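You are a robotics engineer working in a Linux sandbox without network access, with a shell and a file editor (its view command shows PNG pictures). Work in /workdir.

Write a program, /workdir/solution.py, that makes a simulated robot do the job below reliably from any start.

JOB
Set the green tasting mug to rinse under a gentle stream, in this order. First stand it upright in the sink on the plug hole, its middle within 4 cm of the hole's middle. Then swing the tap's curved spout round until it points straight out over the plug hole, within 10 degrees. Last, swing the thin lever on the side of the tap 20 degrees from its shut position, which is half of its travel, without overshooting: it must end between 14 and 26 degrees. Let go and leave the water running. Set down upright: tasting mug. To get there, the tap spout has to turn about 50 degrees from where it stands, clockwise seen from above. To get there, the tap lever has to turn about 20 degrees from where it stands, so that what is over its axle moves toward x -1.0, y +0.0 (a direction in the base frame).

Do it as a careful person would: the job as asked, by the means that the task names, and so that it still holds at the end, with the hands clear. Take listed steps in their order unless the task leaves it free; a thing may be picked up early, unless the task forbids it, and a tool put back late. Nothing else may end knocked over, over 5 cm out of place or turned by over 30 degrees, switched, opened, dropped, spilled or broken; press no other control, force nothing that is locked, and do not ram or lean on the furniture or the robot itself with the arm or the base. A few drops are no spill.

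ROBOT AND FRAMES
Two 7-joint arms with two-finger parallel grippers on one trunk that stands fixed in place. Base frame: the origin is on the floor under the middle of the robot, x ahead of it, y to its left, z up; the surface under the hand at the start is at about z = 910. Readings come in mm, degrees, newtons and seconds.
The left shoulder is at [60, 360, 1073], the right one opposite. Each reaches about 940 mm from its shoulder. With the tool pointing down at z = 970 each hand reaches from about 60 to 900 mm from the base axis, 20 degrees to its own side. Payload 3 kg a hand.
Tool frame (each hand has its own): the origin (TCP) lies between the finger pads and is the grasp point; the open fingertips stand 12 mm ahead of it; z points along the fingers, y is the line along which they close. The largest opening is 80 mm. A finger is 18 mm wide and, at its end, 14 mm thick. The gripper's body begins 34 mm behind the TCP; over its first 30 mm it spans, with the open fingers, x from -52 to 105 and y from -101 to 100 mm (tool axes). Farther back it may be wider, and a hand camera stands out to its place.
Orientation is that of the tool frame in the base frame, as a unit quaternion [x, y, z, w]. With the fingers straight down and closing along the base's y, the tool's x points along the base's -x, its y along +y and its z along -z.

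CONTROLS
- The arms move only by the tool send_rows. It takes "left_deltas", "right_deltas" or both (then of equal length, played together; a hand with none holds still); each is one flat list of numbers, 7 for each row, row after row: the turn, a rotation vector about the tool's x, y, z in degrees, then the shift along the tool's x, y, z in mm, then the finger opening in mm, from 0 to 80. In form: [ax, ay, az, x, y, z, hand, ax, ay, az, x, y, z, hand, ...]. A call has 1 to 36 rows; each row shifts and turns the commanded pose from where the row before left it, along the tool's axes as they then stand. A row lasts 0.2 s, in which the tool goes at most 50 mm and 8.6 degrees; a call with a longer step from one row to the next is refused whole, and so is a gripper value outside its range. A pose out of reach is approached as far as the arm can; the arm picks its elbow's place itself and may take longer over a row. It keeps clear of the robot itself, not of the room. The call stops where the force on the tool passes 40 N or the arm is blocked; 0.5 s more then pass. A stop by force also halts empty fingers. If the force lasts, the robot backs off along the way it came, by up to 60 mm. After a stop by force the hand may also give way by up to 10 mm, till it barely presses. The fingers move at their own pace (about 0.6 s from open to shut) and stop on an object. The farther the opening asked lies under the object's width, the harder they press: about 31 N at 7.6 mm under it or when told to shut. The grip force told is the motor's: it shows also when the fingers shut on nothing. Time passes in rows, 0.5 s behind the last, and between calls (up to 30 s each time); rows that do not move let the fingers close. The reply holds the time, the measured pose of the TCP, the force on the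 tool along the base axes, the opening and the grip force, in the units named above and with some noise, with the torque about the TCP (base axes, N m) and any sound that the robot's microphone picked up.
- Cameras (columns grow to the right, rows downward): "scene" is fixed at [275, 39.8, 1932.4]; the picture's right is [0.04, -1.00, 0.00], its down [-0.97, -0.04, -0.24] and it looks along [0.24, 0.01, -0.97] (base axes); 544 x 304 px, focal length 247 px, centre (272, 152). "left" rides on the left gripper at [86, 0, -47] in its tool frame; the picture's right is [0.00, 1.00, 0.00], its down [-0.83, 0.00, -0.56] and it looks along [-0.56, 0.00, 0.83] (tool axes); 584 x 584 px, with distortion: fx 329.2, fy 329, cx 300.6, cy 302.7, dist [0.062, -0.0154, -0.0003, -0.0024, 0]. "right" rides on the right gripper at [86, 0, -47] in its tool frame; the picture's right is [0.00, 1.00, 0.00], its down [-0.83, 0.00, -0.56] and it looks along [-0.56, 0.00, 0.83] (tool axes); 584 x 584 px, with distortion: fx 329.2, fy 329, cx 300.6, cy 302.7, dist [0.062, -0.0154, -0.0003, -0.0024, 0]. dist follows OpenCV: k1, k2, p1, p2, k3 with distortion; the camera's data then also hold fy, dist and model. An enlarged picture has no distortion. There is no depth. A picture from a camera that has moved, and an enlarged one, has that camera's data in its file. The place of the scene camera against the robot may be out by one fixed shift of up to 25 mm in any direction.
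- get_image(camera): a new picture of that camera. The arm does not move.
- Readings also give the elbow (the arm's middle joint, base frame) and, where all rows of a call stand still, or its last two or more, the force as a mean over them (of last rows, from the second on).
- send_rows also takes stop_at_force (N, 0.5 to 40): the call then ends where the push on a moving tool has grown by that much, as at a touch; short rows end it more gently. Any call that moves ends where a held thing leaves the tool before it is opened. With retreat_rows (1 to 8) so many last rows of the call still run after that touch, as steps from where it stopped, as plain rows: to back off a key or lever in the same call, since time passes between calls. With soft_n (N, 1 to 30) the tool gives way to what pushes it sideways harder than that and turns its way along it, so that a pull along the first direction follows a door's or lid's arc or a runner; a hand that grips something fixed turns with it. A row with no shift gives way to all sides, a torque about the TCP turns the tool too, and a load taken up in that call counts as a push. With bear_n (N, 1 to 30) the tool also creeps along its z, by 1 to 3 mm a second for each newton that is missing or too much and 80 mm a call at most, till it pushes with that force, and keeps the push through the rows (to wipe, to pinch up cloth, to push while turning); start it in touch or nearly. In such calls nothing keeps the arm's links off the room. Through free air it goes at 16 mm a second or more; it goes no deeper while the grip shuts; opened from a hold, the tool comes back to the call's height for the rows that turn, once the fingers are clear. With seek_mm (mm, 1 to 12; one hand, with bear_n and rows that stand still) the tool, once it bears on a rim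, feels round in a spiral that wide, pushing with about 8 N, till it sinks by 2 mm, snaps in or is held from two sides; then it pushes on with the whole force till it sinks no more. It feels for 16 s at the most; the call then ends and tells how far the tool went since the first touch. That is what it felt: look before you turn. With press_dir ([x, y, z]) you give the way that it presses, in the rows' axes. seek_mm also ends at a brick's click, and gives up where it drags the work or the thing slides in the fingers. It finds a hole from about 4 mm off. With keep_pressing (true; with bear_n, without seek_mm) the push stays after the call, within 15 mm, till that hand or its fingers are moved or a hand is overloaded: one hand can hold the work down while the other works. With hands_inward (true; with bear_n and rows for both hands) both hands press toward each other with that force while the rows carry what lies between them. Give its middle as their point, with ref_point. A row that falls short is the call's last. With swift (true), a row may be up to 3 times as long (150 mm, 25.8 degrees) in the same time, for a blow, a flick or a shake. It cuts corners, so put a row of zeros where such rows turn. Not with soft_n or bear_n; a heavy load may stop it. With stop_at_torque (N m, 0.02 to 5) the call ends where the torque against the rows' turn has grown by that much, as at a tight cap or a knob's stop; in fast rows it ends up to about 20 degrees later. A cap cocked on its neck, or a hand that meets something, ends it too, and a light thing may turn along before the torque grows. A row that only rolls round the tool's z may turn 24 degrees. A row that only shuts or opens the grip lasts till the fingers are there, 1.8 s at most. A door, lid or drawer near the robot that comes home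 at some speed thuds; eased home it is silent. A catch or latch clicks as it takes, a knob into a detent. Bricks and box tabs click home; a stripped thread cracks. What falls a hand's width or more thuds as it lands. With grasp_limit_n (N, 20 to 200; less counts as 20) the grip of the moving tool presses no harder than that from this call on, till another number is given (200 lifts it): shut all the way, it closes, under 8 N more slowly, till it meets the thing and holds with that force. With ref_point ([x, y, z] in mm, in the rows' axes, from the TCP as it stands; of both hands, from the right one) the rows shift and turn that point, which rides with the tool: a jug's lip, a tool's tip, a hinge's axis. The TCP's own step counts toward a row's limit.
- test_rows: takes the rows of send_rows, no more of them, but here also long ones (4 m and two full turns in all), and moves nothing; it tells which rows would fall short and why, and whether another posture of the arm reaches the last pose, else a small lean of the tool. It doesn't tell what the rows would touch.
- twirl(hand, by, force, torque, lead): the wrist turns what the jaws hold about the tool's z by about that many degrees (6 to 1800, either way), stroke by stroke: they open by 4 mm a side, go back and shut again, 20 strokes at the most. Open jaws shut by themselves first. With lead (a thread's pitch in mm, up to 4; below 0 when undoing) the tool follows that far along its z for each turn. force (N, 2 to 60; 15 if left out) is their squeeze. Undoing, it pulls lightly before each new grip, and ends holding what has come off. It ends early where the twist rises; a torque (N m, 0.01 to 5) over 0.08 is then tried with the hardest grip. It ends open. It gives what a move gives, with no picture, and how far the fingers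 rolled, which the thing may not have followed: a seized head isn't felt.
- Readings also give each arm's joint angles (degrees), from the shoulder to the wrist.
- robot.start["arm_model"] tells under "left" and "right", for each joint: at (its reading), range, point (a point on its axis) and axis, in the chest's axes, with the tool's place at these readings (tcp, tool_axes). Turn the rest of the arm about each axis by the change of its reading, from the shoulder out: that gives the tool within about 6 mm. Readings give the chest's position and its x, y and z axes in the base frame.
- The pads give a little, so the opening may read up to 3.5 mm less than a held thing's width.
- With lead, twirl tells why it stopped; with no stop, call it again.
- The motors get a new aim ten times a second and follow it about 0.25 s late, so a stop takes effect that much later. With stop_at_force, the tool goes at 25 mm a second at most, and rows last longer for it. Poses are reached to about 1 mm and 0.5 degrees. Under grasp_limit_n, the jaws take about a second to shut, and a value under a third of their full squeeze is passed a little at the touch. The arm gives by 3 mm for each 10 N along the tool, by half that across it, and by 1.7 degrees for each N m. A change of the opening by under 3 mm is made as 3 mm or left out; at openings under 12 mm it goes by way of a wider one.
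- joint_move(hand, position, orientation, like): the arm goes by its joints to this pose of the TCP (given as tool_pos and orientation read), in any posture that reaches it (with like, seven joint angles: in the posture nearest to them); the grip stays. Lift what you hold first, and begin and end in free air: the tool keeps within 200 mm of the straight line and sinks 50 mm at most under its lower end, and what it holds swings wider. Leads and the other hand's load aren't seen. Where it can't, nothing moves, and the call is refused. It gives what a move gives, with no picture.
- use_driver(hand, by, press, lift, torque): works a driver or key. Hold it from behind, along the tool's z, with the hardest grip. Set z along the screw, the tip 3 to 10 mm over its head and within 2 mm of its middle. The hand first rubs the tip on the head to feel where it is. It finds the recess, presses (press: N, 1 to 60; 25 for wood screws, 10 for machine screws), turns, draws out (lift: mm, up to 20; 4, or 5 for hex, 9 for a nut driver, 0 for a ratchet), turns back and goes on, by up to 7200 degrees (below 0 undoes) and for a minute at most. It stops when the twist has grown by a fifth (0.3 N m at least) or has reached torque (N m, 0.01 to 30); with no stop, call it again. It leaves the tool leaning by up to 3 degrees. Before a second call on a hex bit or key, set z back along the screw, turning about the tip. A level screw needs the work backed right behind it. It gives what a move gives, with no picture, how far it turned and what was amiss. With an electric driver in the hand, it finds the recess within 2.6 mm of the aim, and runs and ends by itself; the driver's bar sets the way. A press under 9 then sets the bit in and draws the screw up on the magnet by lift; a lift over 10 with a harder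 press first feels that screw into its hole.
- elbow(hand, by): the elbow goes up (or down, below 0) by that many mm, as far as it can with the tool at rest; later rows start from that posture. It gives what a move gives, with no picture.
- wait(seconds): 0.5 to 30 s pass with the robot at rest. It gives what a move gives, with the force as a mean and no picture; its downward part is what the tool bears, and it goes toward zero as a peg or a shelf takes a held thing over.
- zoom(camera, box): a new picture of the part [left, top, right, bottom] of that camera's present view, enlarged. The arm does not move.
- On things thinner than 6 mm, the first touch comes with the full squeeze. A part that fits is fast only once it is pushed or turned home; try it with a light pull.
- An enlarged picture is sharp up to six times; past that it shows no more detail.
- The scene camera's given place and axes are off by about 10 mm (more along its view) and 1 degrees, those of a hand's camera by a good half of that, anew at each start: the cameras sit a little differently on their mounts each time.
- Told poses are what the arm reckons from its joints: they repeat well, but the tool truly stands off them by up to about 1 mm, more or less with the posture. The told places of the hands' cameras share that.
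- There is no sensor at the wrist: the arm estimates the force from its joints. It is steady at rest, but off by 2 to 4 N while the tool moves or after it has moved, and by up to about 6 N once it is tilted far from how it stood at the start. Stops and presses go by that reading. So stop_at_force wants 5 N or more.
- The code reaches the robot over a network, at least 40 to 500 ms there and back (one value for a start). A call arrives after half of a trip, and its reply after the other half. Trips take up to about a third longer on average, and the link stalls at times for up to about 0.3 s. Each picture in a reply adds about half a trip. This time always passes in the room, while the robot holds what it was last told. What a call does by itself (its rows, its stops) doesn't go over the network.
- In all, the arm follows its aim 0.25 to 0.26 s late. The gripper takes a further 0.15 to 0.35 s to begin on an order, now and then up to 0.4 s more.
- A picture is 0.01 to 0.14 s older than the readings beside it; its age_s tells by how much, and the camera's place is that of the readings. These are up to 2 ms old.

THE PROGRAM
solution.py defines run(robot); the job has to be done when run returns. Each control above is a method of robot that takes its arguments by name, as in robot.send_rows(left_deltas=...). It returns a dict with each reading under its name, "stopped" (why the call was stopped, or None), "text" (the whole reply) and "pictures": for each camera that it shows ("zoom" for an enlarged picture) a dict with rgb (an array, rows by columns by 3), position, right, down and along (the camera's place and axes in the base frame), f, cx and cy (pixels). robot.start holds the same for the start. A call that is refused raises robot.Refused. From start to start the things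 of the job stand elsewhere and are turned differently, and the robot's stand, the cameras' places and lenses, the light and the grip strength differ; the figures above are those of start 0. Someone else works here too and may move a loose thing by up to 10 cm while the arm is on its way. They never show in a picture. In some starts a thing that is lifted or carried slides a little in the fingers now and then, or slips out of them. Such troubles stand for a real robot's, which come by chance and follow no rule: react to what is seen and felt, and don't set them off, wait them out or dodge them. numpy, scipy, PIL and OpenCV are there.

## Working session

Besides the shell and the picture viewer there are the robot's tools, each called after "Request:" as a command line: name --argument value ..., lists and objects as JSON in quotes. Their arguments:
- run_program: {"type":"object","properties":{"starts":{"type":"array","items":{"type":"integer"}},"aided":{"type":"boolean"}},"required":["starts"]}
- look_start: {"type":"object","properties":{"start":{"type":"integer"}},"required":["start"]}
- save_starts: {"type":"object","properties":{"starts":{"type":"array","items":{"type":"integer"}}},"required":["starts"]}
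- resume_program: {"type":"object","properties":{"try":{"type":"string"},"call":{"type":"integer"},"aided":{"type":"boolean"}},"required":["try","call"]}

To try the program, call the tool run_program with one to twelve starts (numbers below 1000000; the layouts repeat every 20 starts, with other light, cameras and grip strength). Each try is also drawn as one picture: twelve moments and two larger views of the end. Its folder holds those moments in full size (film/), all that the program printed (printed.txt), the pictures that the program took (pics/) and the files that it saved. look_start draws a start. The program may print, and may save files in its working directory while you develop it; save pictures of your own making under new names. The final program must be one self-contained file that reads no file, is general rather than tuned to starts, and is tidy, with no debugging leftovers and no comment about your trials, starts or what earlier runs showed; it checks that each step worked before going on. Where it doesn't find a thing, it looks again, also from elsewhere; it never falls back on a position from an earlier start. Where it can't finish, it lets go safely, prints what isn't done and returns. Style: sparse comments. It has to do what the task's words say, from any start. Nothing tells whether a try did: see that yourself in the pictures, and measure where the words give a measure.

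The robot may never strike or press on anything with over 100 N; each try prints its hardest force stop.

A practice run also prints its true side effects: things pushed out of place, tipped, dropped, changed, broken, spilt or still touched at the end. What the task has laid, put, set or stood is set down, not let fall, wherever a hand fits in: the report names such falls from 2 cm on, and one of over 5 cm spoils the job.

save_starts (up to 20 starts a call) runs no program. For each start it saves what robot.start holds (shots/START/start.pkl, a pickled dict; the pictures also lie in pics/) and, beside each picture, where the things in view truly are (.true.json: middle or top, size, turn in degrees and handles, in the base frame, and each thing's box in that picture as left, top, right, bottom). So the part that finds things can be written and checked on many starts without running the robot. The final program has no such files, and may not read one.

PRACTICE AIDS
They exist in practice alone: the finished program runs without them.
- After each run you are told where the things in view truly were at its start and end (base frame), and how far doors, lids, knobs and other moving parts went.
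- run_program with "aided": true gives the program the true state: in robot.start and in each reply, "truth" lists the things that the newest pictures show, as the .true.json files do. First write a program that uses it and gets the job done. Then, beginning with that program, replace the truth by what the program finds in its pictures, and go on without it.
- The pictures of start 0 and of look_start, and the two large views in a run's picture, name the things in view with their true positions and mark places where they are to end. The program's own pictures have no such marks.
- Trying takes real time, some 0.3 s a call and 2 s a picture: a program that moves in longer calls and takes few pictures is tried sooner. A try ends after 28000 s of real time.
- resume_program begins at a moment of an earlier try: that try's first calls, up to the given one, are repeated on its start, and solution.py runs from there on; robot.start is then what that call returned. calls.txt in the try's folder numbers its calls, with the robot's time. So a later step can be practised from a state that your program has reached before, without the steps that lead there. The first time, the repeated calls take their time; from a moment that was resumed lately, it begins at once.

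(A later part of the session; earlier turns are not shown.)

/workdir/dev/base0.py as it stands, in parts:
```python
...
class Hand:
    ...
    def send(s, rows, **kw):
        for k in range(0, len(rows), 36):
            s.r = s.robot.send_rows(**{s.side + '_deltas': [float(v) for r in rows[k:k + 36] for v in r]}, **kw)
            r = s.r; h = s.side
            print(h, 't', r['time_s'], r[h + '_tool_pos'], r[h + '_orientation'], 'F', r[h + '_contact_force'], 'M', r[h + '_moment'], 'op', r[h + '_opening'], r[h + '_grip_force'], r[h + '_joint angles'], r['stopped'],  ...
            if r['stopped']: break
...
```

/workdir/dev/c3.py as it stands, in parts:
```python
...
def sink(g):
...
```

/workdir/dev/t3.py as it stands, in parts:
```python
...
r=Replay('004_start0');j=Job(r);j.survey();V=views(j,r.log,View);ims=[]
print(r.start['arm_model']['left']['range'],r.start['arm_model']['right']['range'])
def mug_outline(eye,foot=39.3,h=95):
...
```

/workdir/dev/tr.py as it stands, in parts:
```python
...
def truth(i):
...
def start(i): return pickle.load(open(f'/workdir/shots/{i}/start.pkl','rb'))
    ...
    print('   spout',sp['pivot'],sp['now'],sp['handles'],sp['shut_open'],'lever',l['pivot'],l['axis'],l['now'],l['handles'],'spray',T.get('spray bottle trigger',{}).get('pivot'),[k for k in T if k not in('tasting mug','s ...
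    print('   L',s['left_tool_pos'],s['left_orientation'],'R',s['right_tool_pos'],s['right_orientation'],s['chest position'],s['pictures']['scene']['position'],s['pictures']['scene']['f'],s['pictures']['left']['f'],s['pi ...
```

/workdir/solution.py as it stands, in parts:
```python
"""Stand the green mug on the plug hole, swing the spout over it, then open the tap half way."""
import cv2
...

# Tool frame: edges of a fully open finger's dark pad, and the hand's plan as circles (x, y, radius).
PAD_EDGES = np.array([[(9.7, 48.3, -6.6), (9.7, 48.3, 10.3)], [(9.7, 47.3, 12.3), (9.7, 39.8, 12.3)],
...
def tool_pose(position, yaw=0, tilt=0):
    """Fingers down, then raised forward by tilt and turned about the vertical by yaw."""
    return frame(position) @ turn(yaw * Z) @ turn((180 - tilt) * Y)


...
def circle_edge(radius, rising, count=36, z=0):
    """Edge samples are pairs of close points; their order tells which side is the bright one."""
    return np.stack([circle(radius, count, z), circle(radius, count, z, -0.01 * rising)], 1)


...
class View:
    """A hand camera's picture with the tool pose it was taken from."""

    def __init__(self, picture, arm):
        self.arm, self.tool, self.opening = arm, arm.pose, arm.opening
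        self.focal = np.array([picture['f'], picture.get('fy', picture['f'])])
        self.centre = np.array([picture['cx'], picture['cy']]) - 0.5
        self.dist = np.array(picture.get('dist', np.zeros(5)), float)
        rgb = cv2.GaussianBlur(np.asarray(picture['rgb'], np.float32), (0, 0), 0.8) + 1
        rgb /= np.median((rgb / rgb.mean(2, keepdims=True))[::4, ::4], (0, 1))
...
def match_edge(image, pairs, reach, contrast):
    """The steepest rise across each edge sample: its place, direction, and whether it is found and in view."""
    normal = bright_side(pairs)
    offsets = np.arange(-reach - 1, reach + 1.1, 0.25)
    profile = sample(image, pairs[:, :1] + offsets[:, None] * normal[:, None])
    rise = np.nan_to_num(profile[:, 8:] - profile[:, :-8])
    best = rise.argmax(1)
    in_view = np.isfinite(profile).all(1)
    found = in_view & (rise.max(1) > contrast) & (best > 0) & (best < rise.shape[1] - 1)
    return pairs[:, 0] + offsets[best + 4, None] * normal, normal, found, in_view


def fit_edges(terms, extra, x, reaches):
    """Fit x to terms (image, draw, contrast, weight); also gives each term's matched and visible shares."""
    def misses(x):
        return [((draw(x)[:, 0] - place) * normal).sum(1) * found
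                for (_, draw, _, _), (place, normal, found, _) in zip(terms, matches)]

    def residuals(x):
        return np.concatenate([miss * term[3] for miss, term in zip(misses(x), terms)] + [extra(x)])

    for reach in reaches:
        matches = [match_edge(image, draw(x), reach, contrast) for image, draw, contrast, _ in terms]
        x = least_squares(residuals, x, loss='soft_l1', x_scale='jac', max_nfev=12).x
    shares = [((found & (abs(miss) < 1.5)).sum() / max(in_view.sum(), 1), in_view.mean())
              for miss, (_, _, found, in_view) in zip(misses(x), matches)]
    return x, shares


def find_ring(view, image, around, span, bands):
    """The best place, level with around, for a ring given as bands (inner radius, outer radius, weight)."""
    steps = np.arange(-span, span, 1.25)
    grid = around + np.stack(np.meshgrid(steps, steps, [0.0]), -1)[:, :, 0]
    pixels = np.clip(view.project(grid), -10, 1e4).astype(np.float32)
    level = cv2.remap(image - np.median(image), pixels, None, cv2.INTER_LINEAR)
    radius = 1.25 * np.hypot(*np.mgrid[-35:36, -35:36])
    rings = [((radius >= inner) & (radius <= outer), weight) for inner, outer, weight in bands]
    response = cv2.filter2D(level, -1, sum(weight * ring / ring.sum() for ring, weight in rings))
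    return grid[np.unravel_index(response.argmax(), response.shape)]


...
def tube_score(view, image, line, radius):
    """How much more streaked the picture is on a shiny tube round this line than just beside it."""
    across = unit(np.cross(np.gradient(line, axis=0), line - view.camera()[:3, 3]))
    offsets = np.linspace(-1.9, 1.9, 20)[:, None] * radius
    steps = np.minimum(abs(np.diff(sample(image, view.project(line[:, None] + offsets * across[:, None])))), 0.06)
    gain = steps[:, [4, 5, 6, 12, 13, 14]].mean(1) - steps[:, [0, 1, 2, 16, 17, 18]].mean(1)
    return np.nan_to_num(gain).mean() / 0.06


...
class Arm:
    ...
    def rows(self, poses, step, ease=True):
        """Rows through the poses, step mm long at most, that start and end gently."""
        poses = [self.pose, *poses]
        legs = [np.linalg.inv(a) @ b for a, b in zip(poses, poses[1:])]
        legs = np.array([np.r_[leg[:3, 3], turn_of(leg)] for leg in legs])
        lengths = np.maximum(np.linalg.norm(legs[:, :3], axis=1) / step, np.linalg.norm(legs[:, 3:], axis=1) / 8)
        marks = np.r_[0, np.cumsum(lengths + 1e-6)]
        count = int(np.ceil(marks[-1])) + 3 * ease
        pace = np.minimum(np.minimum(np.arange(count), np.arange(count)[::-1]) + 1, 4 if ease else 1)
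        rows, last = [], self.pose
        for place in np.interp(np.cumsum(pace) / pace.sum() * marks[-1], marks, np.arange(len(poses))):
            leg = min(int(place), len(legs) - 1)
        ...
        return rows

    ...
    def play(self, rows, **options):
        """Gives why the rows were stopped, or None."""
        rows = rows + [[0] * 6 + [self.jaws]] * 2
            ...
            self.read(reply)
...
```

View /workdir/dev/a.png

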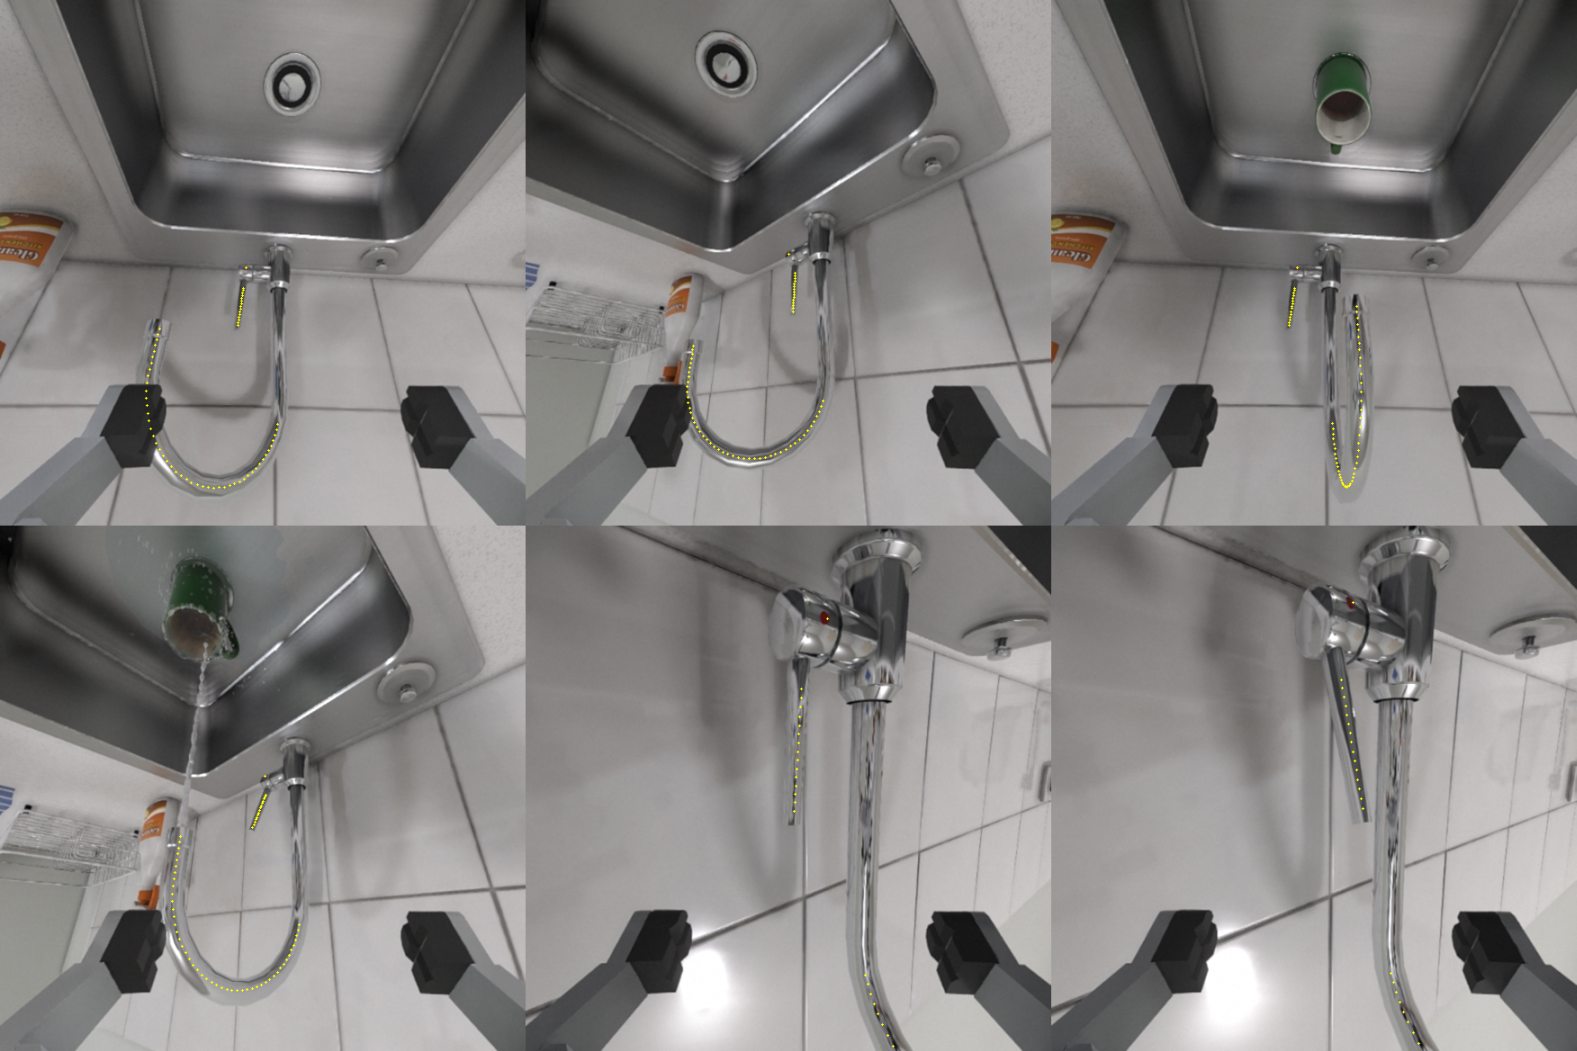

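```bash
cd /workdir/dev && cp main.py main_v1.py && cat > main.py <<'EOF'
"""Stand the green mug on the plug hole, swing the spout over it, then open the tap half way."""
import cv2
import numpy as np
from numpy.linalg import inv, norm
from scipy.ndimage import gaussian_filter1d, map_coordinates
from scipy.optimize import least_squares
from scipy.spatial.transform import Rotation

X, Y, Z = np.eye(3)
COUNTER_Z = 910
LEVER_GOAL = 20
MUG_TOLERANCE, SPOUT_TOLERANCE, LEVER_TOLERANCE = 24, 5, 3.5
ROUNDS = 14

# Lengths in mm, angles in degrees. Sink frame: origin in the plug hole, x toward the tap, z up.
HOLE_RING = (20.4, 30.8)
BOWL_FRONT, BOWL_BACK, BOWL_SIDE = -215, 156, 231
BOWL_FLOOR, BOWL_EDGE, WORKTOP, WALL = -2, 166, 168, 274
SPOUT_AXIS = np.array([205.0, 0.0, 424.0])
SPOUT_ARCH, SPOUT_DROP, SPOUT_TUBE, SPOUT_ASIDE = 95, 48, 10.7, 50
LEVER_HUB = np.array([205.0, -57.5, 220.0])
LEVER_DOT = np.array([-17.2, -0.4, 1.5])
LEVER_TIP = np.array([0.0, -8.0, 106.0])
LEVER_ROD = 5.3
BOTTLE_RADIUS, LABEL_HEIGHT = 55, 50

LANE, TRAVEL_LEVEL = -100, 503
LOW_REACH, HIGH_REACH = 795, 660
TAP_VIEWPOINTS = [((-130, 70, TRAVEL_LEVEL), -20, 25), ((LANE, 230, TRAVEL_LEVEL), -48, 28)]
PARKING = {'left': TAP_VIEWPOINTS[-1], 'right': ((-220, -520, TRAVEL_LEVEL), 0, 0)}
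SEARCH_SPOTS = [(-220, -420, 0), (-220, 0, 0), (-220, -750, 0), (-220, 420, 0)]

# Mug frame: origin in the middle of the rim, x toward the handle, z up.
MUG_HEIGHT, MUG_RADIUS, MUG_WALL, MUG_GLAZE = 95, 39.3, 6.4, 37.3
MUG_MIDDLE = np.array([9.5, 0.0, 0.0])
MUG_HANDLE = np.array([[47, 0, -14], [55, 0, -14], [62, 0, -17], [68, 0, -24], [71, 0, -35],
                       [68, 0, -50], [58, 0, -67]], float)
PINCH_DEPTH, CARRY_LIFT, FINGER_GAP = 20, 35, 36
PINCH_SIDES = {'left': np.arange(-60, 181, 10), 'right': np.arange(-15, 121, 5)}

# Tool frame: edges of a fully open finger's dark pad, and the hand's plan as circles (x, y, radius).
PAD_EDGES = np.array([[(9.7, 48.3, -6.6), (9.7, 48.3, 10.3)], [(9.7, 47.3, 12.3), (9.7, 39.8, 12.3)],
                      [(-8.9, 39.8, 0), (-8.9, 39.8, -6.6)], [(-8.9, 39.8, -6.6), (-8.9, 48.3, -6.6)],
                      [(-8.9, 48.3, -6.6), (9.7, 48.3, -6.6)]])
HAND_PLAN = np.array([(0, 0, 52), (0, 50, 32), (0, -50, 32), (0, 78, 28), (0, -78, 28), (84, 0, 28)], float)


class Failed(Exception):
    pass


# ---------------------------------------------------------------- geometry

def unit(v):
    return v / np.maximum(norm(v, axis=-1, keepdims=True), 1e-9)


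def wrap(degrees):
    return (degrees + 180) % 360 - 180


def heading(v):
    return np.degrees(np.arctan2(v[1], v[0]))


def frame(position=(0, 0, 0), axes=np.eye(3)):
    pose = np.eye(4)
    pose[:3, :3], pose[:3, 3] = axes, position
    return pose


def turn(vector):
    return frame(axes=Rotation.from_rotvec(vector, degrees=True).as_matrix())


def turn_of(pose):
    return Rotation.from_matrix(pose[:3, :3]).as_rotvec(degrees=True)


def from_six(numbers):
    return frame(numbers[:3]) @ turn(numbers[3:])


def apply(pose, points):
    return np.asarray(points, float) @ pose[:3, :3].T + pose[:3, 3]


def tool_pose(position, yaw=0, tilt=0):
    """Fingers down, then raised forward by tilt and turned about the vertical by yaw."""
    return frame(position) @ turn(yaw * Z) @ turn((180 - tilt) * Y)


def pinch(rim, side):
    """The tool astride the mug's wall, on the side that lies at this heading from the rim's middle."""
    return tool_pose(rim + apply(turn(side * Z), [MUG_RADIUS - MUG_WALL / 2, 0, -PINCH_DEPTH]), side + 90)


def back(pose, distance):
    return pose @ frame(-distance * Z)


def circle(radius, count=36, z=0, phase=0):
    angles = np.linspace(0, 2 * np.pi, count, endpoint=False) + phase
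    return np.stack([radius * np.cos(angles), radius * np.sin(angles), np.full(count, z)], 1)


def circle_edge(radius, rising, count=36, z=0):
    """Edge samples are pairs of close points; their order tells which side is the bright one."""
    return np.stack([circle(radius, count, z), circle(radius, count, z, -0.01 * rising)], 1)


def line_edges(segments, count):
    shares = np.linspace(0.15, 0.85, count)[:, None, None] + np.array([[0], [0.005]])
    return np.concatenate([a + shares * (b - a) for a, b in np.asarray(segments, float)])


def spout_frame(angle):
    return frame(SPOUT_AXIS) @ turn(angle * Z)


def spout_line(angle):
    arch = np.radians(np.arange(20, 181, 4))
    points = [(-SPOUT_ARCH * (1 - np.cos(a)), 0, SPOUT_ARCH * np.sin(a)) for a in arch]
    points += [(-2 * SPOUT_ARCH, 0, -drop) for drop in np.arange(6, SPOUT_DROP, 6)]
    return apply(spout_frame(angle), points)


def spout_grip(angle):
    return back(spout_frame(angle) @ tool_pose(-SPOUT_ARCH * X, 0, 50), SPOUT_ARCH + 2)


def lever_frame(angle):
    return frame(LEVER_HUB) @ turn(-angle * Y)


def lever_line(angle):
    return apply(lever_frame(angle), np.linspace(0.3, 0.97, 30)[:, None] * LEVER_TIP)


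def lever_grip(angle):
    """The hand comes from the lever's own side, clear of the spout and the stream."""
    along = tool_pose((0, 0, 0), 40, 62)[:3, 2]
    closing = unit(np.cross(LEVER_TIP, along))
    axes = np.stack([np.cross(closing, along), closing, along], 1)
    return back(lever_frame(angle) @ frame(0.83 * LEVER_TIP, axes), 2)


def room_in_bowl(points):
    x, y = points[..., 0], points[..., 1]
    return np.min([x - BOWL_FRONT, BOWL_BACK - x, BOWL_SIDE - abs(y)], 0)


PAD_OUTLINE = np.concatenate([line_edges(PAD_EDGES * [1, -1, 1], 5), line_edges(PAD_EDGES[:, ::-1], 5)])
HOLE_OUTLINE = np.concatenate([circle_edge(HOLE_RING[0], -1, 24, z=2), circle_edge(HOLE_RING[1], 1, 24)])
BOWL_CORNERS = [(BOWL_FRONT, BOWL_SIDE, BOWL_EDGE), (BOWL_BACK, BOWL_SIDE, BOWL_EDGE),
                (BOWL_BACK, -BOWL_SIDE, BOWL_EDGE), (BOWL_FRONT, -BOWL_SIDE, BOWL_EDGE)]
BOWL_OUTLINE = line_edges(list(zip(BOWL_CORNERS, BOWL_CORNERS[1:])), 10)
RIM_OUTLINE = circle_edge(MUG_GLAZE, 1, 72)


# ---------------------------------------------------------------- seeing

class View:
    """A hand camera's picture with the tool pose it was taken from."""

    def __init__(self, picture, arm):
        self.arm, self.tool, self.opening = arm, arm.pose, arm.opening
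        self.focal = np.array([picture['f'], picture.get('fy', picture['f'])])
        self.centre = np.array([picture['cx'], picture['cy']]) - 0.5
        self.dist = np.array(picture.get('dist', np.zeros(5)), float)
        rgb = cv2.GaussianBlur(np.asarray(picture['rgb'], np.float32), (0, 0), 0.8) + 1
        rgb /= np.median((rgb / rgb.mean(2, keepdims=True))[::4, ::4], (0, 1))
        r, g, b = rgb.transpose(2, 0, 1)
        self.grey = np.log(rgb.mean(2) + 60)
        self.green = np.clip((g - np.maximum(r, b)) / (g + 25), 0, 0.25)
        self.red = (r - (g + b) / 2) / (r + 40)

    def camera(self, mount=None):
        return self.tool @ (self.arm.mount if mount is None else mount)

    @property
    def eye(self):
        return self.camera()[:3, 3]

    def pixels(self, local):
        k1, k2, p1, p2, k3 = self.dist
        x, y = np.moveaxis(local[..., :2] / np.maximum(local[..., 2:], 1e-3), -1, 0)
        r2 = np.minimum(x * x + y * y, 2.5)
        radial = 1 + r2 * (k1 + r2 * (k2 + r2 * k3))
        bent = [x * radial + 2 * p1 * x * y + p2 * (r2 + 2 * x * x),
                y * radial + 2 * p2 * x * y + p1 * (r2 + 2 * y * y)]
        return np.stack(bent, -1) * self.focal + self.centre

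    def project(self, points, mount=None):
        return self.pixels(apply(inv(self.camera(mount)), points))

    def ray(self, pixel):
        bent = (np.reshape(pixel, (1, 1, 2)) - self.centre) / self.focal
        return unit(self.camera()[:3, :3] @ [*cv2.undistortPoints(bent, np.eye(3), self.dist).ravel(), 1])

    def on_level(self, pixel, z):
        ray = self.ray(pixel)
        return self.eye + ray * (z - self.eye[2]) / min(ray[2], -0.2)

    def without_fingers(self, image):
        hidden = np.zeros(image.shape, np.uint8)
        for side in (-1, 1):
            corners = [(x, side * (self.opening / 2 + y), z) for x in (-11, 12)
                       for y, z in ((-1, 14), (15, 14), (-1, -8), (28, -34), (8, -34))]
            outline = self.project(apply(self.tool, corners)).astype(np.int32)
            cv2.fillConvexPoly(hidden, cv2.convexHull(outline), 1)
        return np.where(hidden, np.nan, image)


def sample(image, pixels):
    return map_coordinates(image, [pixels[..., 1], pixels[..., 0]], order=1, cval=np.nan)


def bright_side(pairs):
    along = unit(pairs[:, 1] - pairs[:, 0])
    return np.stack([along[:, 1], -along[:, 0]], 1)


def match_edge(image, pairs, reach, contrast):
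    """The steepest rise across each edge sample: its place, direction, and whether it is found and in view."""
    normal = bright_side(pairs)
    offsets = np.arange(-reach - 1, reach + 1.1, 0.25)
    profile = sample(image, pairs[:, :1] + offsets[:, None] * normal[:, None])
    rise = np.nan_to_num(profile[:, 8:] - profile[:, :-8])
    best = rise.argmax(1)
    in_view = np.isfinite(profile).all(1)
    found = in_view & (rise.max(1) > contrast) & (best > 0) & (best < rise.shape[1] - 1)
    return pairs[:, 0] + offsets[best + 4, None] * normal, normal, found, in_view


def fit_edges(terms, extra, x, reaches):
    """Fit x to terms (image, draw, contrast, weight); also gives each term's matched and visible shares."""
    def misses(x):
        return [((draw(x)[:, 0] - place) * normal).sum(1) * found
                for (_, draw, _, _), (place, normal, found, _) in zip(terms, matches)]

    def residuals(x):
        return np.concatenate([miss * term[3] for miss, term in zip(misses(x), terms)] + [extra(x)])

    for reach in reaches:
        matches = [match_edge(image, draw(x), reach, contrast) for image, draw, contrast, _ in terms]
        x = least_squares(residuals, x, loss='soft_l1', x_scale='jac', max_nfev=12).x
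    shares = [((found & (abs(miss) < 1.5)).sum() / max(in_view.sum(), 1), in_view.mean())
              for miss, (_, _, found, in_view) in zip(misses(x), matches)]
    return x, shares


def find_ring(view, image, around, span, bands):
    """The best place, level with around, for a ring given as bands (inner radius, outer radius, weight)."""
    steps = np.arange(-span, span, 1.25)
    grid = around + np.stack(np.meshgrid(steps, steps, [0.0]), -1)[:, :, 0]
    pixels = np.clip(view.project(grid), -10, 1e4).astype(np.float32)
    level = cv2.remap(image - np.median(image), pixels, None, cv2.INTER_LINEAR)
    radius = 1.25 * np.hypot(*np.mgrid[-35:36, -35:36])
    rings = [((radius >= inner) & (radius <= outer), weight) for inner, outer, weight in bands]
    response = cv2.filter2D(level, -1, sum(weight * ring / ring.sum() for ring, weight in rings))
    return grid[np.unravel_index(response.argmax(), response.shape)]


def pad_term(view, mount_of):
    outline = apply(view.tool, PAD_OUTLINE)
    return view.grey, lambda x: view.project(outline, mount_of(x)), 0.03, 1.5


def mount_from_pads(view):
    """The error of the camera's told mount, from where the open fingers' pads show; or None."""
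    local = apply(inv(view.arm.told_mount), PAD_OUTLINE)
    across, along = np.arange(-18, 19, 1.5), np.arange(-30, 31, 2.5)
    shifts = np.stack(np.meshgrid(across, across, along), -1).reshape(-1, 1, 3)
    pixels, out = view.pixels(local[:, 0] - shifts), 5 * bright_side(view.pixels(local))
    rise = np.nan_to_num(sample(view.grey, pixels + out) - sample(view.grey, pixels - out))
    guess = np.r_[shifts[np.clip(rise, -0.4, 0.4).sum(1).argmax(), 0], 0, 0, 0]
    term = pad_term(view, lambda x: view.arm.told_mount @ from_six(x))
    error, [(matched, _)] = fit_edges([term], lambda x: x[3:] / 0.2, guess, (6, 3))
    return error if matched > 0.6 else None


def find_hole(view):
    around = view.on_level(view.centre - [0, 90], COUNTER_Z - WORKTOP)
    guess = find_ring(view, view.grey, around, 400, [(8, 17, 1), (22, 29, -2), (34, 41, 1)])
    term = view.without_fingers(view.grey), lambda x: view.project(guess + x + HOLE_OUTLINE), 0.05, 1
    x, [(matched, in_view)] = fit_edges([term], lambda x: x / [20, 20, 2], np.zeros(3), (4, 3))
    return guess + x if matched * in_view > 0.8 else None


def find_red_dot(view, near):
    scale = view.focal[0] / norm(near - view.eye)
    rows, columns = np.indices(view.red.shape)
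    u, v = view.project(near)
    red = np.where(np.hypot(columns - u, rows - v) < 20 * scale, view.red, 0)
    smooth = cv2.GaussianBlur(red, (0, 0), scale)
    if smooth.max() < 0.12:
        return None
    v, u = np.unravel_index(smooth.argmax(), red.shape)
    weight = np.clip(red - smooth.max() / 2, 0, None) * (np.hypot(columns - u, rows - v) < 5 * scale)
    return np.array([(weight * columns).sum(), (weight * rows).sum()]) / weight.sum()


def tube_score(view, image, line, radius):
    """How much more streaked the picture is on a shiny tube round this line than just beside it."""
    across = unit(np.cross(np.gradient(line, axis=0), line - view.eye))
    offsets = np.linspace(-2.1, 2.1, 22)[:, None] * radius
    steps = np.minimum(abs(np.diff(sample(image, view.project(line[:, None] + offsets * across[:, None])))), 0.06)
    gain = steps[:, 5:16].mean(1) - (steps[:, :4].mean(1) + steps[:, -4:].mean(1)) / 2
    return np.nan_to_num(gain).mean() / 0.06


def tube_angle(views, line_at, radius, angles):
    """The angle at which the views show the tube best, or None."""
    images = [view.without_fingers(view.grey) for view in views]
    scores = [np.mean([tube_score(view, image, line, radius) for view, image in zip(views, images)])
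              for line in map(line_at, angles)]
    scores = gaussian_filter1d(scores, 2)
    return angles[scores.argmax()] if scores.max() > 0.15 else None


def largest_patch(mask, least):
    mask = cv2.morphologyEx(mask.astype(np.uint8), cv2.MORPH_CLOSE, np.ones((13, 13), np.uint8))
    _, _, stats, middles = cv2.connectedComponentsWithStats(mask)
    areas = stats[1:, cv2.CC_STAT_AREA]
    return middles[1 + areas.argmax()] if len(areas) and areas.max() >= least else None


def find_rim(view, around):
    """The middle of an upright mug's green rim, near and level with around; or None."""
    guess = find_ring(view, np.minimum(view.green, 0.1), around, 150, [(37, 40, 1), (30, 35, -1)])
    term = view.without_fingers(view.green), lambda x: view.project(guess + x + RIM_OUTLINE), 0.02, 1
    x, [(matched, in_view)] = fit_edges([term], lambda x: x / [20, 20, 0.5], np.zeros(3), (5, 3))
    return guess + x * [1, 1, 0] if matched > 0.7 and in_view > 0.5 and abs(x[2]) < 10 else None


def handle_heading(view, rim):
    body = np.concatenate([circle(MUG_RADIUS + 3, z=z) for z in (0, -MUG_HEIGHT)])
    votes = np.where(view.green > 0.1, 1.0, -1.0)
    cv2.fillConvexPoly(votes, cv2.convexHull(view.project(rim + body).astype(np.int32)), 0)
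    angles = np.arange(0, 360, 2)
    handles = np.array([rim + apply(turn(angle * Z), MUG_HANDLE) for angle in angles])
    scores = np.nansum(sample(view.without_fingers(votes), view.project(handles)), 1)
    return angles[gaussian_filter1d(scores, 2, mode='wrap').argmax()]


def shows_mug(view, rim):
    """Whether the picture is green where the near side of a mug with this rim would be."""
    wall = np.concatenate([circle(MUG_RADIUS, z=z) for z in (-15, -35, -55, -75)])
    near = wall[unit(wall[:, :2]) @ unit((view.eye - rim)[:2]) > 0.7]
    return np.mean(sample(view.green, view.project(rim + near)) > 0.08) > 0.6


def find_bottle(view, worktop):
    label = largest_patch(view.red > 0.25, 900)
    if label is None:
        return None
    front = view.on_level(label, worktop + LABEL_HEIGHT)
    return front + 24 * unit((front - view.eye) * [1, 1, 0])


# ---------------------------------------------------------------- moving

class Arm:
    def __init__(self, robot, side):
        self.robot, self.side, self.jaws = robot, side, 80
        self.read(robot.start)
        picture = robot.start['pictures'][side]
        axes = Rotation.from_matrix(np.stack([picture[key] for key in ('right', 'down', 'along')], 1))
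        self.told_mount = inv(self.pose) @ frame(picture['position'], axes.as_matrix())
        self.mount_error, self.pad_view = np.zeros(6), None
        self.shoulder = np.add(robot.start['chest position'], robot.start['arm_model'][side]['point'][0])

    @property
    def mount(self):
        return self.told_mount @ from_six(self.mount_error)

    def read(self, reply):
        axes = Rotation.from_quat(reply[self.side + '_orientation']).as_matrix()
        self.pose = frame(reply[self.side + '_tool_pos'], axes)
        self.opening = reply[self.side + '_opening']

    def distance_to(self, pose):
        return norm(self.pose[:3, 3] - pose[:3, 3])

    def within(self, reach, point):
        """The point, drawn toward the shoulder on its level if it lies farther out than reach."""
        out = (point - self.shoulder) * [1, 1, 0]
        return point - unit(out) * max(norm(out) - reach, 0)

    def rows(self, poses, step):
        """Rows through the poses, step mm long at most, that start and end gently."""
        poses = [self.pose, *poses]
        legs = [inv(a) @ b for a, b in zip(poses, poses[1:])]
        legs = np.array([np.r_[leg[:3, 3], turn_of(leg)] for leg in legs])
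        lengths = np.maximum(norm(legs[:, :3], axis=1) / step, norm(legs[:, 3:], axis=1) / 8)
        marks = np.r_[0, np.cumsum(lengths + 1e-6)]
        count = int(np.ceil(marks[-1])) + 3
        pace = np.minimum(np.minimum(np.arange(count), np.arange(count)[::-1]) + 1, 4)
        rows, last = [], self.pose
        for place in np.interp(np.cumsum(pace) / pace.sum() * marks[-1], marks, np.arange(len(poses))):
            leg = min(int(place), len(legs) - 1)
            pose = poses[leg] @ from_six(legs[leg] * (place - leg))
            change, last = inv(last) @ pose, pose
            rows.append([*turn_of(change), *change[:3, 3], self.jaws])
        return rows

    def play(self, rows, **options):
        """Gives why the rows were stopped, or None."""
        rows = rows + [[0] * 6 + [self.jaws]] * 2
        for first in range(0, len(rows), 36):
            deltas = [float(number) for row in rows[first:first + 36] for number in row]
            reply = self.robot.send_rows(**{self.side + '_deltas': deltas}, **options)
            self.read(reply)
            if reply['stopped']:
                return reply['stopped']
        return None

    def go(self, *poses, step=40):
        stopped = self.play(self.rows(poses, step))
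        if stopped or self.distance_to(poses[-1]) > 20:
            raise Failed(f'the {self.side} hand did not arrive ({stopped or "out of reach"})')

    def feel(self, pose):
        """Go slowly toward the pose; gives whether the hand was stopped on the way."""
        opening = self.opening
        for _ in range(6):
            before = self.pose
            if not self.play(self.rows([pose], 4), stop_at_force=7):
                return False
            # The force reading is rough, so a touch counts only when it is felt twice at one place.
            if self.distance_to(before) < 3 or abs(self.opening - opening) > 3:
                break
        return True

    def set_jaws(self, opening):
        self.jaws = opening
        self.play([[0] * 6 + [opening]])

    def holds(self, width):
        return self.jaws == 0 and abs(self.opening - width) < 3.5

    def grip(self, pose, width, name):
        if self.feel(pose):
            raise Failed(f'the fingers met something on the way to the {name}')
        self.set_jaws(0)
        if not self.holds(width):
            raise Failed(f'the fingers missed the {name}')

    def release(self):
        self.set_jaws(min(self.opening + 30, 80))
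        self.go(back(self.pose, 45), step=15)
        self.jaws = 80
        self.play(self.rows([back(self.pose, 45)], 20))

    def swing(self, pose_at, angle, goal, step):
        """Carry the gripped part round its axle, making up for what the arm gives way."""
        offset = frame(self.pose[:3, 3] - pose_at(angle)[:3, 3])
        for _ in range(3):
            self.go(*[offset @ pose_at(a) for a in np.linspace(angle, goal, 12)[1:]], step=step)
            angle = min(goal + np.arange(-15, 15, 0.25), key=lambda a: self.distance_to(offset @ pose_at(a)))
            if abs(angle - goal) < 2:
                break

    def look(self):
        return View(self.robot.get_image(camera=self.side)['pictures'][self.side], self)

    def search(self, find, name, shifts=((-60, 0, 0), (-60, 90, 0), (-60, -90, 0))):
        """Look from here, then from shifted places, till find has a result; gives that and the view."""
        home = self.pose
        for shift in (None, *shifts):
            if shift:
                self.go(frame(shift) @ home)
            view = self.look()
            found = find(view)
            if found is not None:
                return found, view
        self.go(home)
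        raise Failed(f'could not find the {name}')


# ---------------------------------------------------------------- the job

class Job:
    def __init__(self, robot):
        self.left, self.right = self.arms = Arm(robot, 'left'), Arm(robot, 'right')
        self.sink = self.bottle = self.placed_rim = self.spout = None
        self.lever = 0

    def undone(self):
        steps = [(self.placed_rim is not None, 'stand the mug on the plug hole', self.place_mug),
                 (self.spout is not None and abs(self.spout) <= SPOUT_TOLERANCE,
                  'swing the spout over the plug hole', lambda: self.swing_spout(0)),
                 (abs(self.lever - LEVER_GOAL) <= LEVER_TOLERANCE,
                  'open the lever half way', lambda: self.swing_lever(LEVER_GOAL))]
        return [(name, step) for done, name, step in steps if not done]

    def level(self, height):
        return self.sink[2, 3] + height

    def local(self, points):
        return apply(inv(self.sink), points)

    # ---- getting about

    def overhead(self, arm, pose):
        """The nearest pose at travel height that the arm reaches and that lies clear of the spout."""
        x, y, _ = self.local(pose[:3, 3])
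        spot = apply(self.sink, (min(x, LANE) if abs(y) < BOWL_SIDE else x, y, TRAVEL_LEVEL))
        return frame(arm.within(HIGH_REACH, spot), pose[:3, :3])

    def travel(self, arm, pose):
        if arm.distance_to(pose) > 5 or norm(turn_of(inv(arm.pose) @ pose)) > 3:
            arm.go(self.overhead(arm, arm.pose), self.overhead(arm, pose), pose)

    def park(self, arm):
        self.travel(arm, self.sink @ tool_pose(*PARKING[arm.side]))

    def let_go(self):
        """Set a held mug down away from the bowl's edge, and take the fingers off their work."""
        for arm in self.arms:
            if arm.holds(MUG_WALL) and arm.pose[2, 2] < -0.95:
                place = self.local(arm.pose[:3, 3])
                if room_in_bowl(place) > -2 * MUG_RADIUS:
                    place[:2] = np.clip(place[:2], -70, 0)
                    arm.feel(frame(apply(self.sink, place), arm.pose[:3, :3]))
                arm.feel(frame((BOWL_FLOOR + MUG_HEIGHT / 2 - place[2]) * Z) @ arm.pose)
            if arm.jaws < 80:
                arm.release()

    # ---- sink and tap

    def fit_sink(self, sink, views, dots):
        """Fit the sink's frame and both camera mounts to the views and to the lever's red dot in them."""
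        def sink_of(x):
            return frame(x[:3]) @ turn(x[3] * Z)

        def mount_of(arm):
            first = 4 + 6 * self.arms.index(arm)
            return lambda x: arm.told_mount @ from_six(x[first:first + 6])

        def term(view, outline, weight):
            return (view.without_fingers(view.grey),
                    lambda x: view.project(apply(sink_of(x), outline), mount_of(view.arm)(x)), 0.05, weight)

        def extra(x):
            dot = apply(sink_of(x) @ lever_frame(0), LEVER_DOT)
            misses = [3 * (view.project(dot, mount_of(view.arm)(x)) - pixel)
                      for view, pixel in dots if pixel is not None]
            return np.concatenate([x[7:10] / 0.35, x[13:16] / 0.35, *misses])

        terms = [term(view, HOLE_OUTLINE, 1) for view in views] + [term(view, BOWL_OUTLINE, 0.4) for view in views]
        terms += [pad_term(arm.pad_view, mount_of(arm)) for arm in self.arms]
        guess = np.r_[sink[:3, 3], heading(sink[:, 0]), self.left.mount_error, self.right.mount_error]
        x, [(matched, in_view), *_] = fit_edges(terms, extra, guess, (6, 4, 3))
        if matched * in_view < 0.7:
            raise Failed('the views of the plug hole do not agree')
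        self.left.mount_error, self.right.mount_error = x[4:10], x[10:16]
        return sink_of(x)

    def tap_views(self):
        views = []
        for viewpoint in TAP_VIEWPOINTS:
            self.travel(self.left, self.sink @ tool_pose(*viewpoint))
            views.append(self.left.look())
        return views

    def survey(self):
        """Find the sink from afar, then from near by; gives the near views."""
        for arm in self.arms:
            arm.mount_error, arm.pad_view = arm.search(mount_from_pads, 'finger pads')
        hole, view = self.left.search(find_hole, 'plug hole')
        far = [view, self.right.pad_view]
        self.sink = self.fit_sink(frame(hole), far, [])
        try:
            near = self.tap_views()
            dot = apply(self.sink @ lever_frame(0), LEVER_DOT)
            self.sink = self.fit_sink(self.sink, near + far, [(view, find_red_dot(view, dot)) for view in near])
        except Failed:
            self.sink = None
            raise
        return near

    def read_spout(self, *views):
        return tube_angle(views, lambda a: apply(self.sink, spout_line(a)), SPOUT_TUBE, np.arange(-75, 75, 0.5))

    def inspect(self):
        views = self.survey() if self.sink is None else self.tap_views()
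        if self.placed_rim is not None and not any(shows_mug(view, self.placed_rim) for view in views):
            self.placed_rim = None
        self.spout = self.read_spout(*views)
        if self.spout is None:
            self.spout, _ = self.left.search(self.read_spout, 'spout')

    def swing_spout(self, goal):
        def pose_at(angle):
            return self.sink @ spout_grip(angle)

        arm = self.left
        self.park(self.right)
        arm.jaws = 76
        arm.go(self.sink @ tool_pose((LANE, -40, TRAVEL_LEVEL + 40), 10, 35), back(pose_at(self.spout), 45))
        arm.grip(pose_at(self.spout), 2 * SPOUT_TUBE, 'spout')
        arm.swing(pose_at, self.spout, goal, step=8)
        arm.release()

    def read_lever(self, view):
        """The lever's angle, and the sink's frame shifted so that the red dot lies where it is seen; or None."""
        pixel = find_red_dot(view, apply(self.sink @ lever_frame(LEVER_GOAL), LEVER_DOT))
        if pixel is None:
            return None
        ray = view.ray(pixel)

        def shifted(angle):
            dot = apply(self.sink @ lever_frame(angle), LEVER_DOT) - view.eye
            return frame(ray * (ray @ dot) - dot) @ self.sink

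        angles = np.arange(-8, 48, 0.25)
        rough = min(angles, key=lambda a: norm(shifted(a) - self.sink))
        angle = tube_angle([view], lambda a: apply(shifted(a), lever_line(a)), LEVER_ROD,
                           angles[abs(angles - rough) < 9])
        return None if angle is None else (max(angle, 0), shifted(angle))

    def swing_lever(self, goal):
        def measure():
            (self.lever, sink), _ = arm.search(self.read_lever, 'lever', ((0, -30, 0), (-40, -20, 20)))
            return lambda angle: sink @ lever_grip(angle)

        arm, lookout = self.left, back(self.sink @ lever_grip(5), 90)
        self.park(self.right)
        self.travel(arm, lookout)
        pose_at = measure()
        if abs(self.lever - goal) <= LEVER_TOLERANCE:
            return
        arm.jaws = FINGER_GAP
        arm.go(back(pose_at(self.lever), 35))
        arm.grip(pose_at(self.lever), 2 * LEVER_ROD, 'lever')
        arm.swing(pose_at, self.lever, goal, step=2.5)
        arm.release()
        arm.go(lookout)
        measure()

    # ---- mug

    def hover(self, spot):
        arm, other = self.arms if self.local(spot)[1] > -BOWL_SIDE else self.arms[::-1]
        self.park(other)
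        self.travel(arm, self.overhead(arm, tool_pose(spot)))
        return arm

    def find_mug(self):
        """Follow any green till a hand hovers over the upright mug; gives that arm and the mug's frame."""
        for spot in apply(self.sink, SEARCH_SPOTS):
            for _ in range(4):
                arm = self.hover(spot)
                view = arm.look()
                bottle = find_bottle(view, self.level(WORKTOP)) if arm is self.right else None
                self.bottle = self.bottle if bottle is None else bottle
                patch = largest_patch(view.green > 0.1, 60)
                if patch is None:
                    break
                guesses = [view.on_level(patch, self.level(ground + MUG_HEIGHT)) for ground in (WORKTOP, BOWL_FLOOR)]
                rims = (find_rim(view, guess) for guess in guesses)
                rim = next((rim for rim in rims if rim is not None), None)
                if rim is not None and norm((rim - spot)[:2]) < 40:
                    return arm, frame(rim) @ turn(handle_heading(view, rim) * Z)
                spot = guesses[0] if rim is None else rim
        raise Failed('could not find the mug standing upright')

    def clearance(self, poses):
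        """How far the upright hand stays from the spout, the bottle, the wall and the bowl's sides."""
        plan = self.local([apply(pose, HAND_PLAN * [1, 1, 0]) for pose in poses])
        gaps = [norm(plan[..., None, :2] - spout_line(self.spout)[:, :2], axis=-1).min(-1) - SPOUT_TUBE,
                WALL - plan[..., 0], np.where(plan[..., 2] < WORKTOP - 20, room_in_bowl(plan), np.inf)]
        if self.bottle is not None:
            gaps.append(norm((plan - self.local(self.bottle))[..., :2], axis=-1) - BOTTLE_RADIUS)
        return (np.min(gaps, 0) - HAND_PLAN[:, 2]).min()

    def plan_carry(self, arm, mug):
        """The side to pinch and the tool's way from over the mug's place to over the plug hole."""
        rim, handle = mug[:3, 3], heading(mug[:, 0])
        target = apply(self.sink, (BOWL_FLOOR + MUG_HEIGHT) * Z)
        nearest, last = heading(arm.shoulder - rim) % 360, heading(arm.shoulder - target) % 360
        x, y, z = self.local(rim)

        def way(side):
            goal = target - apply(turn((handle + last - side) * Z), MUG_MIDDLE)
            stops = [[*rim, side], [*arm.within(LOW_REACH + MUG_RADIUS - MUG_WALL / 2, goal), last]]
            if z > WORKTOP:
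                stops[1:1] = [[*apply(self.sink, (min(x, LANE), y, z)), side],
                              [*apply(self.sink, (LANE, np.clip(y, -60, 60), z)), last]]
            places = np.concatenate([np.linspace(a, b, 6) for a, b in zip(stops, stops[1:])])
            return [pinch(place[:3] + CARRY_LIFT * Z, place[3]) for place in places]

        def merit(side):
            spare_reach = LOW_REACH - norm((pinch(rim, side)[:3, 3] - arm.shoulder)[:2])
            return (min(self.clearance(way(side)), spare_reach, 30)
                    + 0.2 * min(abs(wrap(side - handle)), 55) - 0.1 * abs(side - nearest))

        side = max((side for side in nearest + PINCH_SIDES[arm.side] if abs(wrap(side - handle)) > 36), key=merit)
        if self.clearance(way(side)) < -25:
            raise Failed('there is no room for the hand at the mug')
        return side, way(side)

    def on_hole(self, mug):
        x, y, z = self.local(apply(mug, MUG_MIDDLE))
        return z < WORKTOP and np.hypot(x, y) <= MUG_TOLERANCE

    def carry_mug(self, arm, mug):
        """Take the mug to the plug hole; gives its frame as it then stands."""
        side, way = self.plan_carry(arm, mug)
        self.travel(arm, back(pinch(mug[:3, 3], side), 60))
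        rim = find_rim(arm.look(), mug[:3, 3])
        if rim is None or norm(rim - mug[:3, 3]) > 6:
            raise Failed('the mug is no longer where it was seen')
        arm.jaws = FINGER_GAP
        arm.go(back(pinch(rim, side), 42), step=10)
        arm.grip(pinch(rim, side), MUG_WALL, 'mug')
        if not shows_mug(arm.look(), rim):
            raise Failed('the fingers do not hold the mug by its wall')
        held = inv(arm.pose) @ frame(rim, mug[:3, :3])
        arm.go(way[0], step=12)
        arm.go(*way[1:], step=28)
        if not arm.holds(MUG_WALL):
            raise Failed('the mug has left the fingers')
        if not arm.feel(back(way[-1], -CARRY_LIFT - 15)):
            raise Failed('the mug did not meet the bottom of the sink')
        mug = arm.pose @ held
        mug[2, 3] = self.level(BOWL_FLOOR + MUG_HEIGHT)
        arm.release()
        mug[:3, 3], _ = arm.search(lambda view: find_rim(view, mug[:3, 3]), 'mug in the sink', ((-30, 0, 50),))
        return mug

    def place_mug(self):
        arm, mug = self.find_mug()
        if not self.on_hole(mug):
            # The steps have to be done in their order, so later ones are taken back first.
            if self.lever > LEVER_TOLERANCE:
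                return self.swing_lever(0)
            if abs(self.spout) < SPOUT_ASIDE / 2:
                return self.swing_spout(SPOUT_ASIDE)
            mug = self.carry_mug(arm, mug)
        self.placed_rim = mug[:3, 3] if self.on_hole(mug) else None
        self.park(self.right)


def run(robot):
    job = Job(robot)
    for _ in range(ROUNDS):
        try:
            job.inspect()
            if not job.undone():
                print('Done: the mug stands on the plug hole under the running tap.')
                return
            job.undone()[0][1]()
        except (Failed, robot.Refused) as trouble:
            print(f'Trouble: {trouble}')
            try:
                job.let_go()
                if job.sink is not None:
                    job.park(job.right)
            except (Failed, robot.Refused) as trouble:
                print(f'Trouble while letting go: {trouble}')
    print('Not done: ' + '; '.join(name for name, _ in job.undone()))
EOF
cat > wrap.py <<'EOF'


# ---- development wrapper
import pickle as _pk, traceback as _tb, time as _tm
np.set_printoptions(precision=1, suppress=True, linewidth=200)
class _Spy:
    def __init__(s, r): s._r = r; s.start = r.start; s.Refused = r.Refused; s.log = [('start', {}, r.start)]
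    def __getattr__(s, n):
        f = getattr(s._r, n)
        def g(**k):
            r = f(**k); s.log.append((n, k, r))
            if 'time_s' in r:
                h = 'left' if 'left_deltas' in k or k.get('hand') == 'left' else 'right'
                print(f'   #{len(s.log)-1}', h[0], len(k.get(h + '_deltas', [])) // 7, r['time_s'], r[h + '_tool_pos'], 'F', r[h + '_contact_force'], 'op', r[h + '_opening'], r[h + '_grip_force'], [round(a) for a in r[h + '_joint angles']], (r['stopped'] or '')[:110], {a: b for a, b in r.items() if not a.startswith(('left', 'right', 'chest')) and a not in ('stopped', 'text', 'time_s', 'truth', 'pictures')} or '')
            elif n != 'test_rows':
                print(f'   #{len(s.log)-1} pic', k.get('camera'), [(t['name'][-5:], t.get('now', (t.get('centre'), t.get('yaw'), t.get('tilt')))) for t in r.get('truth', []) if t['name'] in ('tasting mug', 'tap spout', 'tap lever')] or '')
            return r
        return g
def _trace(owner, name, show):
    f = getattr(owner, name)
    def g(self, *a, **k):
        r = f(self, *a, **k); print('>', name, show(self, r)); return r
    setattr(owner, name, g)
_m = lambda m: (m[:3, 3], round(heading(m[:, 0])), 'bbox', apply(m, 19 * X)[:2])
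_trace(Job, 'fit_sink', lambda s, r: (r[:3, 3], round(heading(r[:, 0]), 2)))
_trace(Job, 'inspect', lambda s, r: (s.spout, s.placed_rim))
_trace(Job, 'read_lever', lambda s, r: r and (r[0], (r[1] - s.sink)[:3, 3]))
_trace(Job, 'find_mug', lambda s, r: (r[0].side, _m(r[1]), 'bottle', s.bottle))
_trace(Job, 'plan_carry', lambda s, r: (round(r[0]), round(s.clearance(r[1]))))
_trace(Job, 'carry_mug', lambda s, r: _m(r))
_run = run
def run(robot):
    spy = _Spy(robot)
    try: _run(spy)
    except Exception: print(_tb.format_exc())
    _pk.dump(spy.log, open('log.pkl', 'wb'))
EOF
cat > t1.py <<'EOF'
from main import *
from tr import *
import time
np.set_printoptions(precision=1, suppress=True, linewidth=200)
class R:
    def get_image(s,camera): return s.start
for i in range(20):
    r=R();r.start=start(i);T=truth(i);j=Job(r);t=time.process_time()
    try:j.survey()
    except AttributeError as e:pass
    t1=time.process_time();j.spout=50
    j.bottle=find_bottle(j.right.pad_view,910);m=T['tasting mug'];mug=frame(m['centre'])@turn(m['yaw']*Z)@frame([-19,0,48])
    s,w=j.plan_carry(j.right,mug);j.right.pose=w[0]
    print(i,round(t1-t,1),round(time.process_time()-t1,1),j.sink[:3,3]-T['sink bowl inside']['top']-[30,0,2],round(heading(j.sink[:,0]),2),'hole',j.sink[:2,3].round(),'mug',mug[:2,3],m['yaw']%360,'bottle',j.bottle,'side',round(s),'clear',round(j.clearance(w)),len(j.right.rows(w[1:],28)))
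EOF
python3 t1.py
```

```text
0 0.7 0.0 [ 3.6 -0.4 -0.2] 0.1 hole [627. 250.] mug [344.  -84.8] 341.0 bottle [ 797.3 -146.9  960. ] side 224 clear 74 22
1 0.6 0.0 [-5.4  2.6 -3.4] 0.71 hole [618. 253.] mug [ 694.  -155.7] 356.0 bottle [ 848.8 -171.3  960. ] side 198 clear 35 29
2 0.6 0.0 [-0.2  0.5 -1.7] 0.33 hole [623. 200.] mug [ 640.2 -335.7] 69.0 bottle [ 837.6 -228.3  960. ] side 182 clear 85 31
3 0.6 0.0 [-0.  -0.3 -1.2] 0.03 hole [623. 250.] mug [ 439.  -184.9] 84.0 bottle [ 744.3 -176.9  960. ] side 205 clear 83 24
4 0.7 0.0 [-0.2 -1.  -1.2] 0.0 hole [623. 149.] mug [ 509.4 -246.8] 320.0 bottle [ 769.2 -275.7  960. ] side 194 clear 75 22
5 0.6 0.0 [-1.6 -0.6 -0.6] 0.02 hole [621. 149.] mug [ 675.3 -287.6] 11.0 bottle [ 871.7 -274.6  960. ] side 187 clear 72 29
6 0.6 0.0 [-2.3  0.6 -2.6] 0.37 hole [621. 151.] mug [ 543.4 -334.2] 144.0 bottle [ 843.9 -276.5  960. ] side 198 clear 88 26
7 0.6 0.0 [ 1.7  0.1 -1. ] 0.19 hole [625. 200.] mug [ 411.7 -113.7] 190.0 bottle [ 755.6 -224.7  960. ] side 245 clear 89 21
8 0.6 0.0 [ 2.8 -0.8 -0.6] 0.06 hole [576. 249.] mug [484.  -95.8] 129.0 bottle [ 815.4 -178.4  960. ] side 212 clear 85 21
9 0.6 0.0 [ 0.2 -1.3 -0.8] -0.1 hole [623. 199.] mug [ 451.7 -206. ] 86.0 bottle [ 710.1 -226.9  960. ] side 201 clear 85 23
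10 0.6 0.0 [-1.2 -0.1 -1. ] 0.08 hole [622. 200.] mug [ 575.8 -169.3] 314.0 bottle [ 792.9 -291.7  960. ] side 200 clear 75 23
11 0.6 0.0 [-3.   0.7 -0.9] 0.26 hole [620. 151.] mug [ 632.3 -234. ] 269.0 bottle [ 791.3 -354.1  960. ] side 192 clear 79 26
12 0.6 0.0 [ 0.4  0.5 -0.6] 0.26 hole [623. 151.] mug [ 552.2 -242.4] 126.0 bottle [ 729.6 -278.2  960. ] side 193 clear 61 23
13 0.5 0.0 [-1.3  1.3 -1.2] 0.52 hole [622. 251.] mug [ 592.  -247.9] 84.0 bottle [ 831.3 -175.3  960. ] side 192 clear 85 28
14 0.6 0.0 [-1.1 -0.8 -1.8] 0.05 hole [572. 149.] mug [ 431.2 -254. ] 321.0 bottle [ 742.2 -339.2  960. ] side 196 clear 75 23
15 0.6 0.0 [ 1.3 -0.6 -1.5] 0.1 hole [574. 249.] mug [377.6 -97. ] 168.0 bottle [ 650.4 -174.9  960. ] side 225 clear 87 22
16 0.6 0.0 [-1.9  1.6  0. ] 0.07 hole [571. 202.] mug [ 560.3 -145.2] 44.0 bottle [ 739.  -310.4  960. ] side 203 clear 78 24
17 0.6 0.0 [-1.9  2.  -0.4] 0.38 hole [671. 202.] mug [ 373.2 -281.7] 69.0 bottle [ 776.1 -223.1  960. ] side 194 clear 83 27
18 0.6 0.0 [ 0.4  0.6 -1.3] 0.15 hole [573. 251.] mug [ 382.1 -216.5] 340.0 bottle [ 710.2 -176.7  960. ] side 204 clear 72 25
19 0.6 0.0 [ 0.9 -0.4 -1.1] 0.03 hole [624. 200.] mug [ 456.1 -141.3] 222.0 bottle [ 795.7 -157.9  960. ] side 279 clear 89 22
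```

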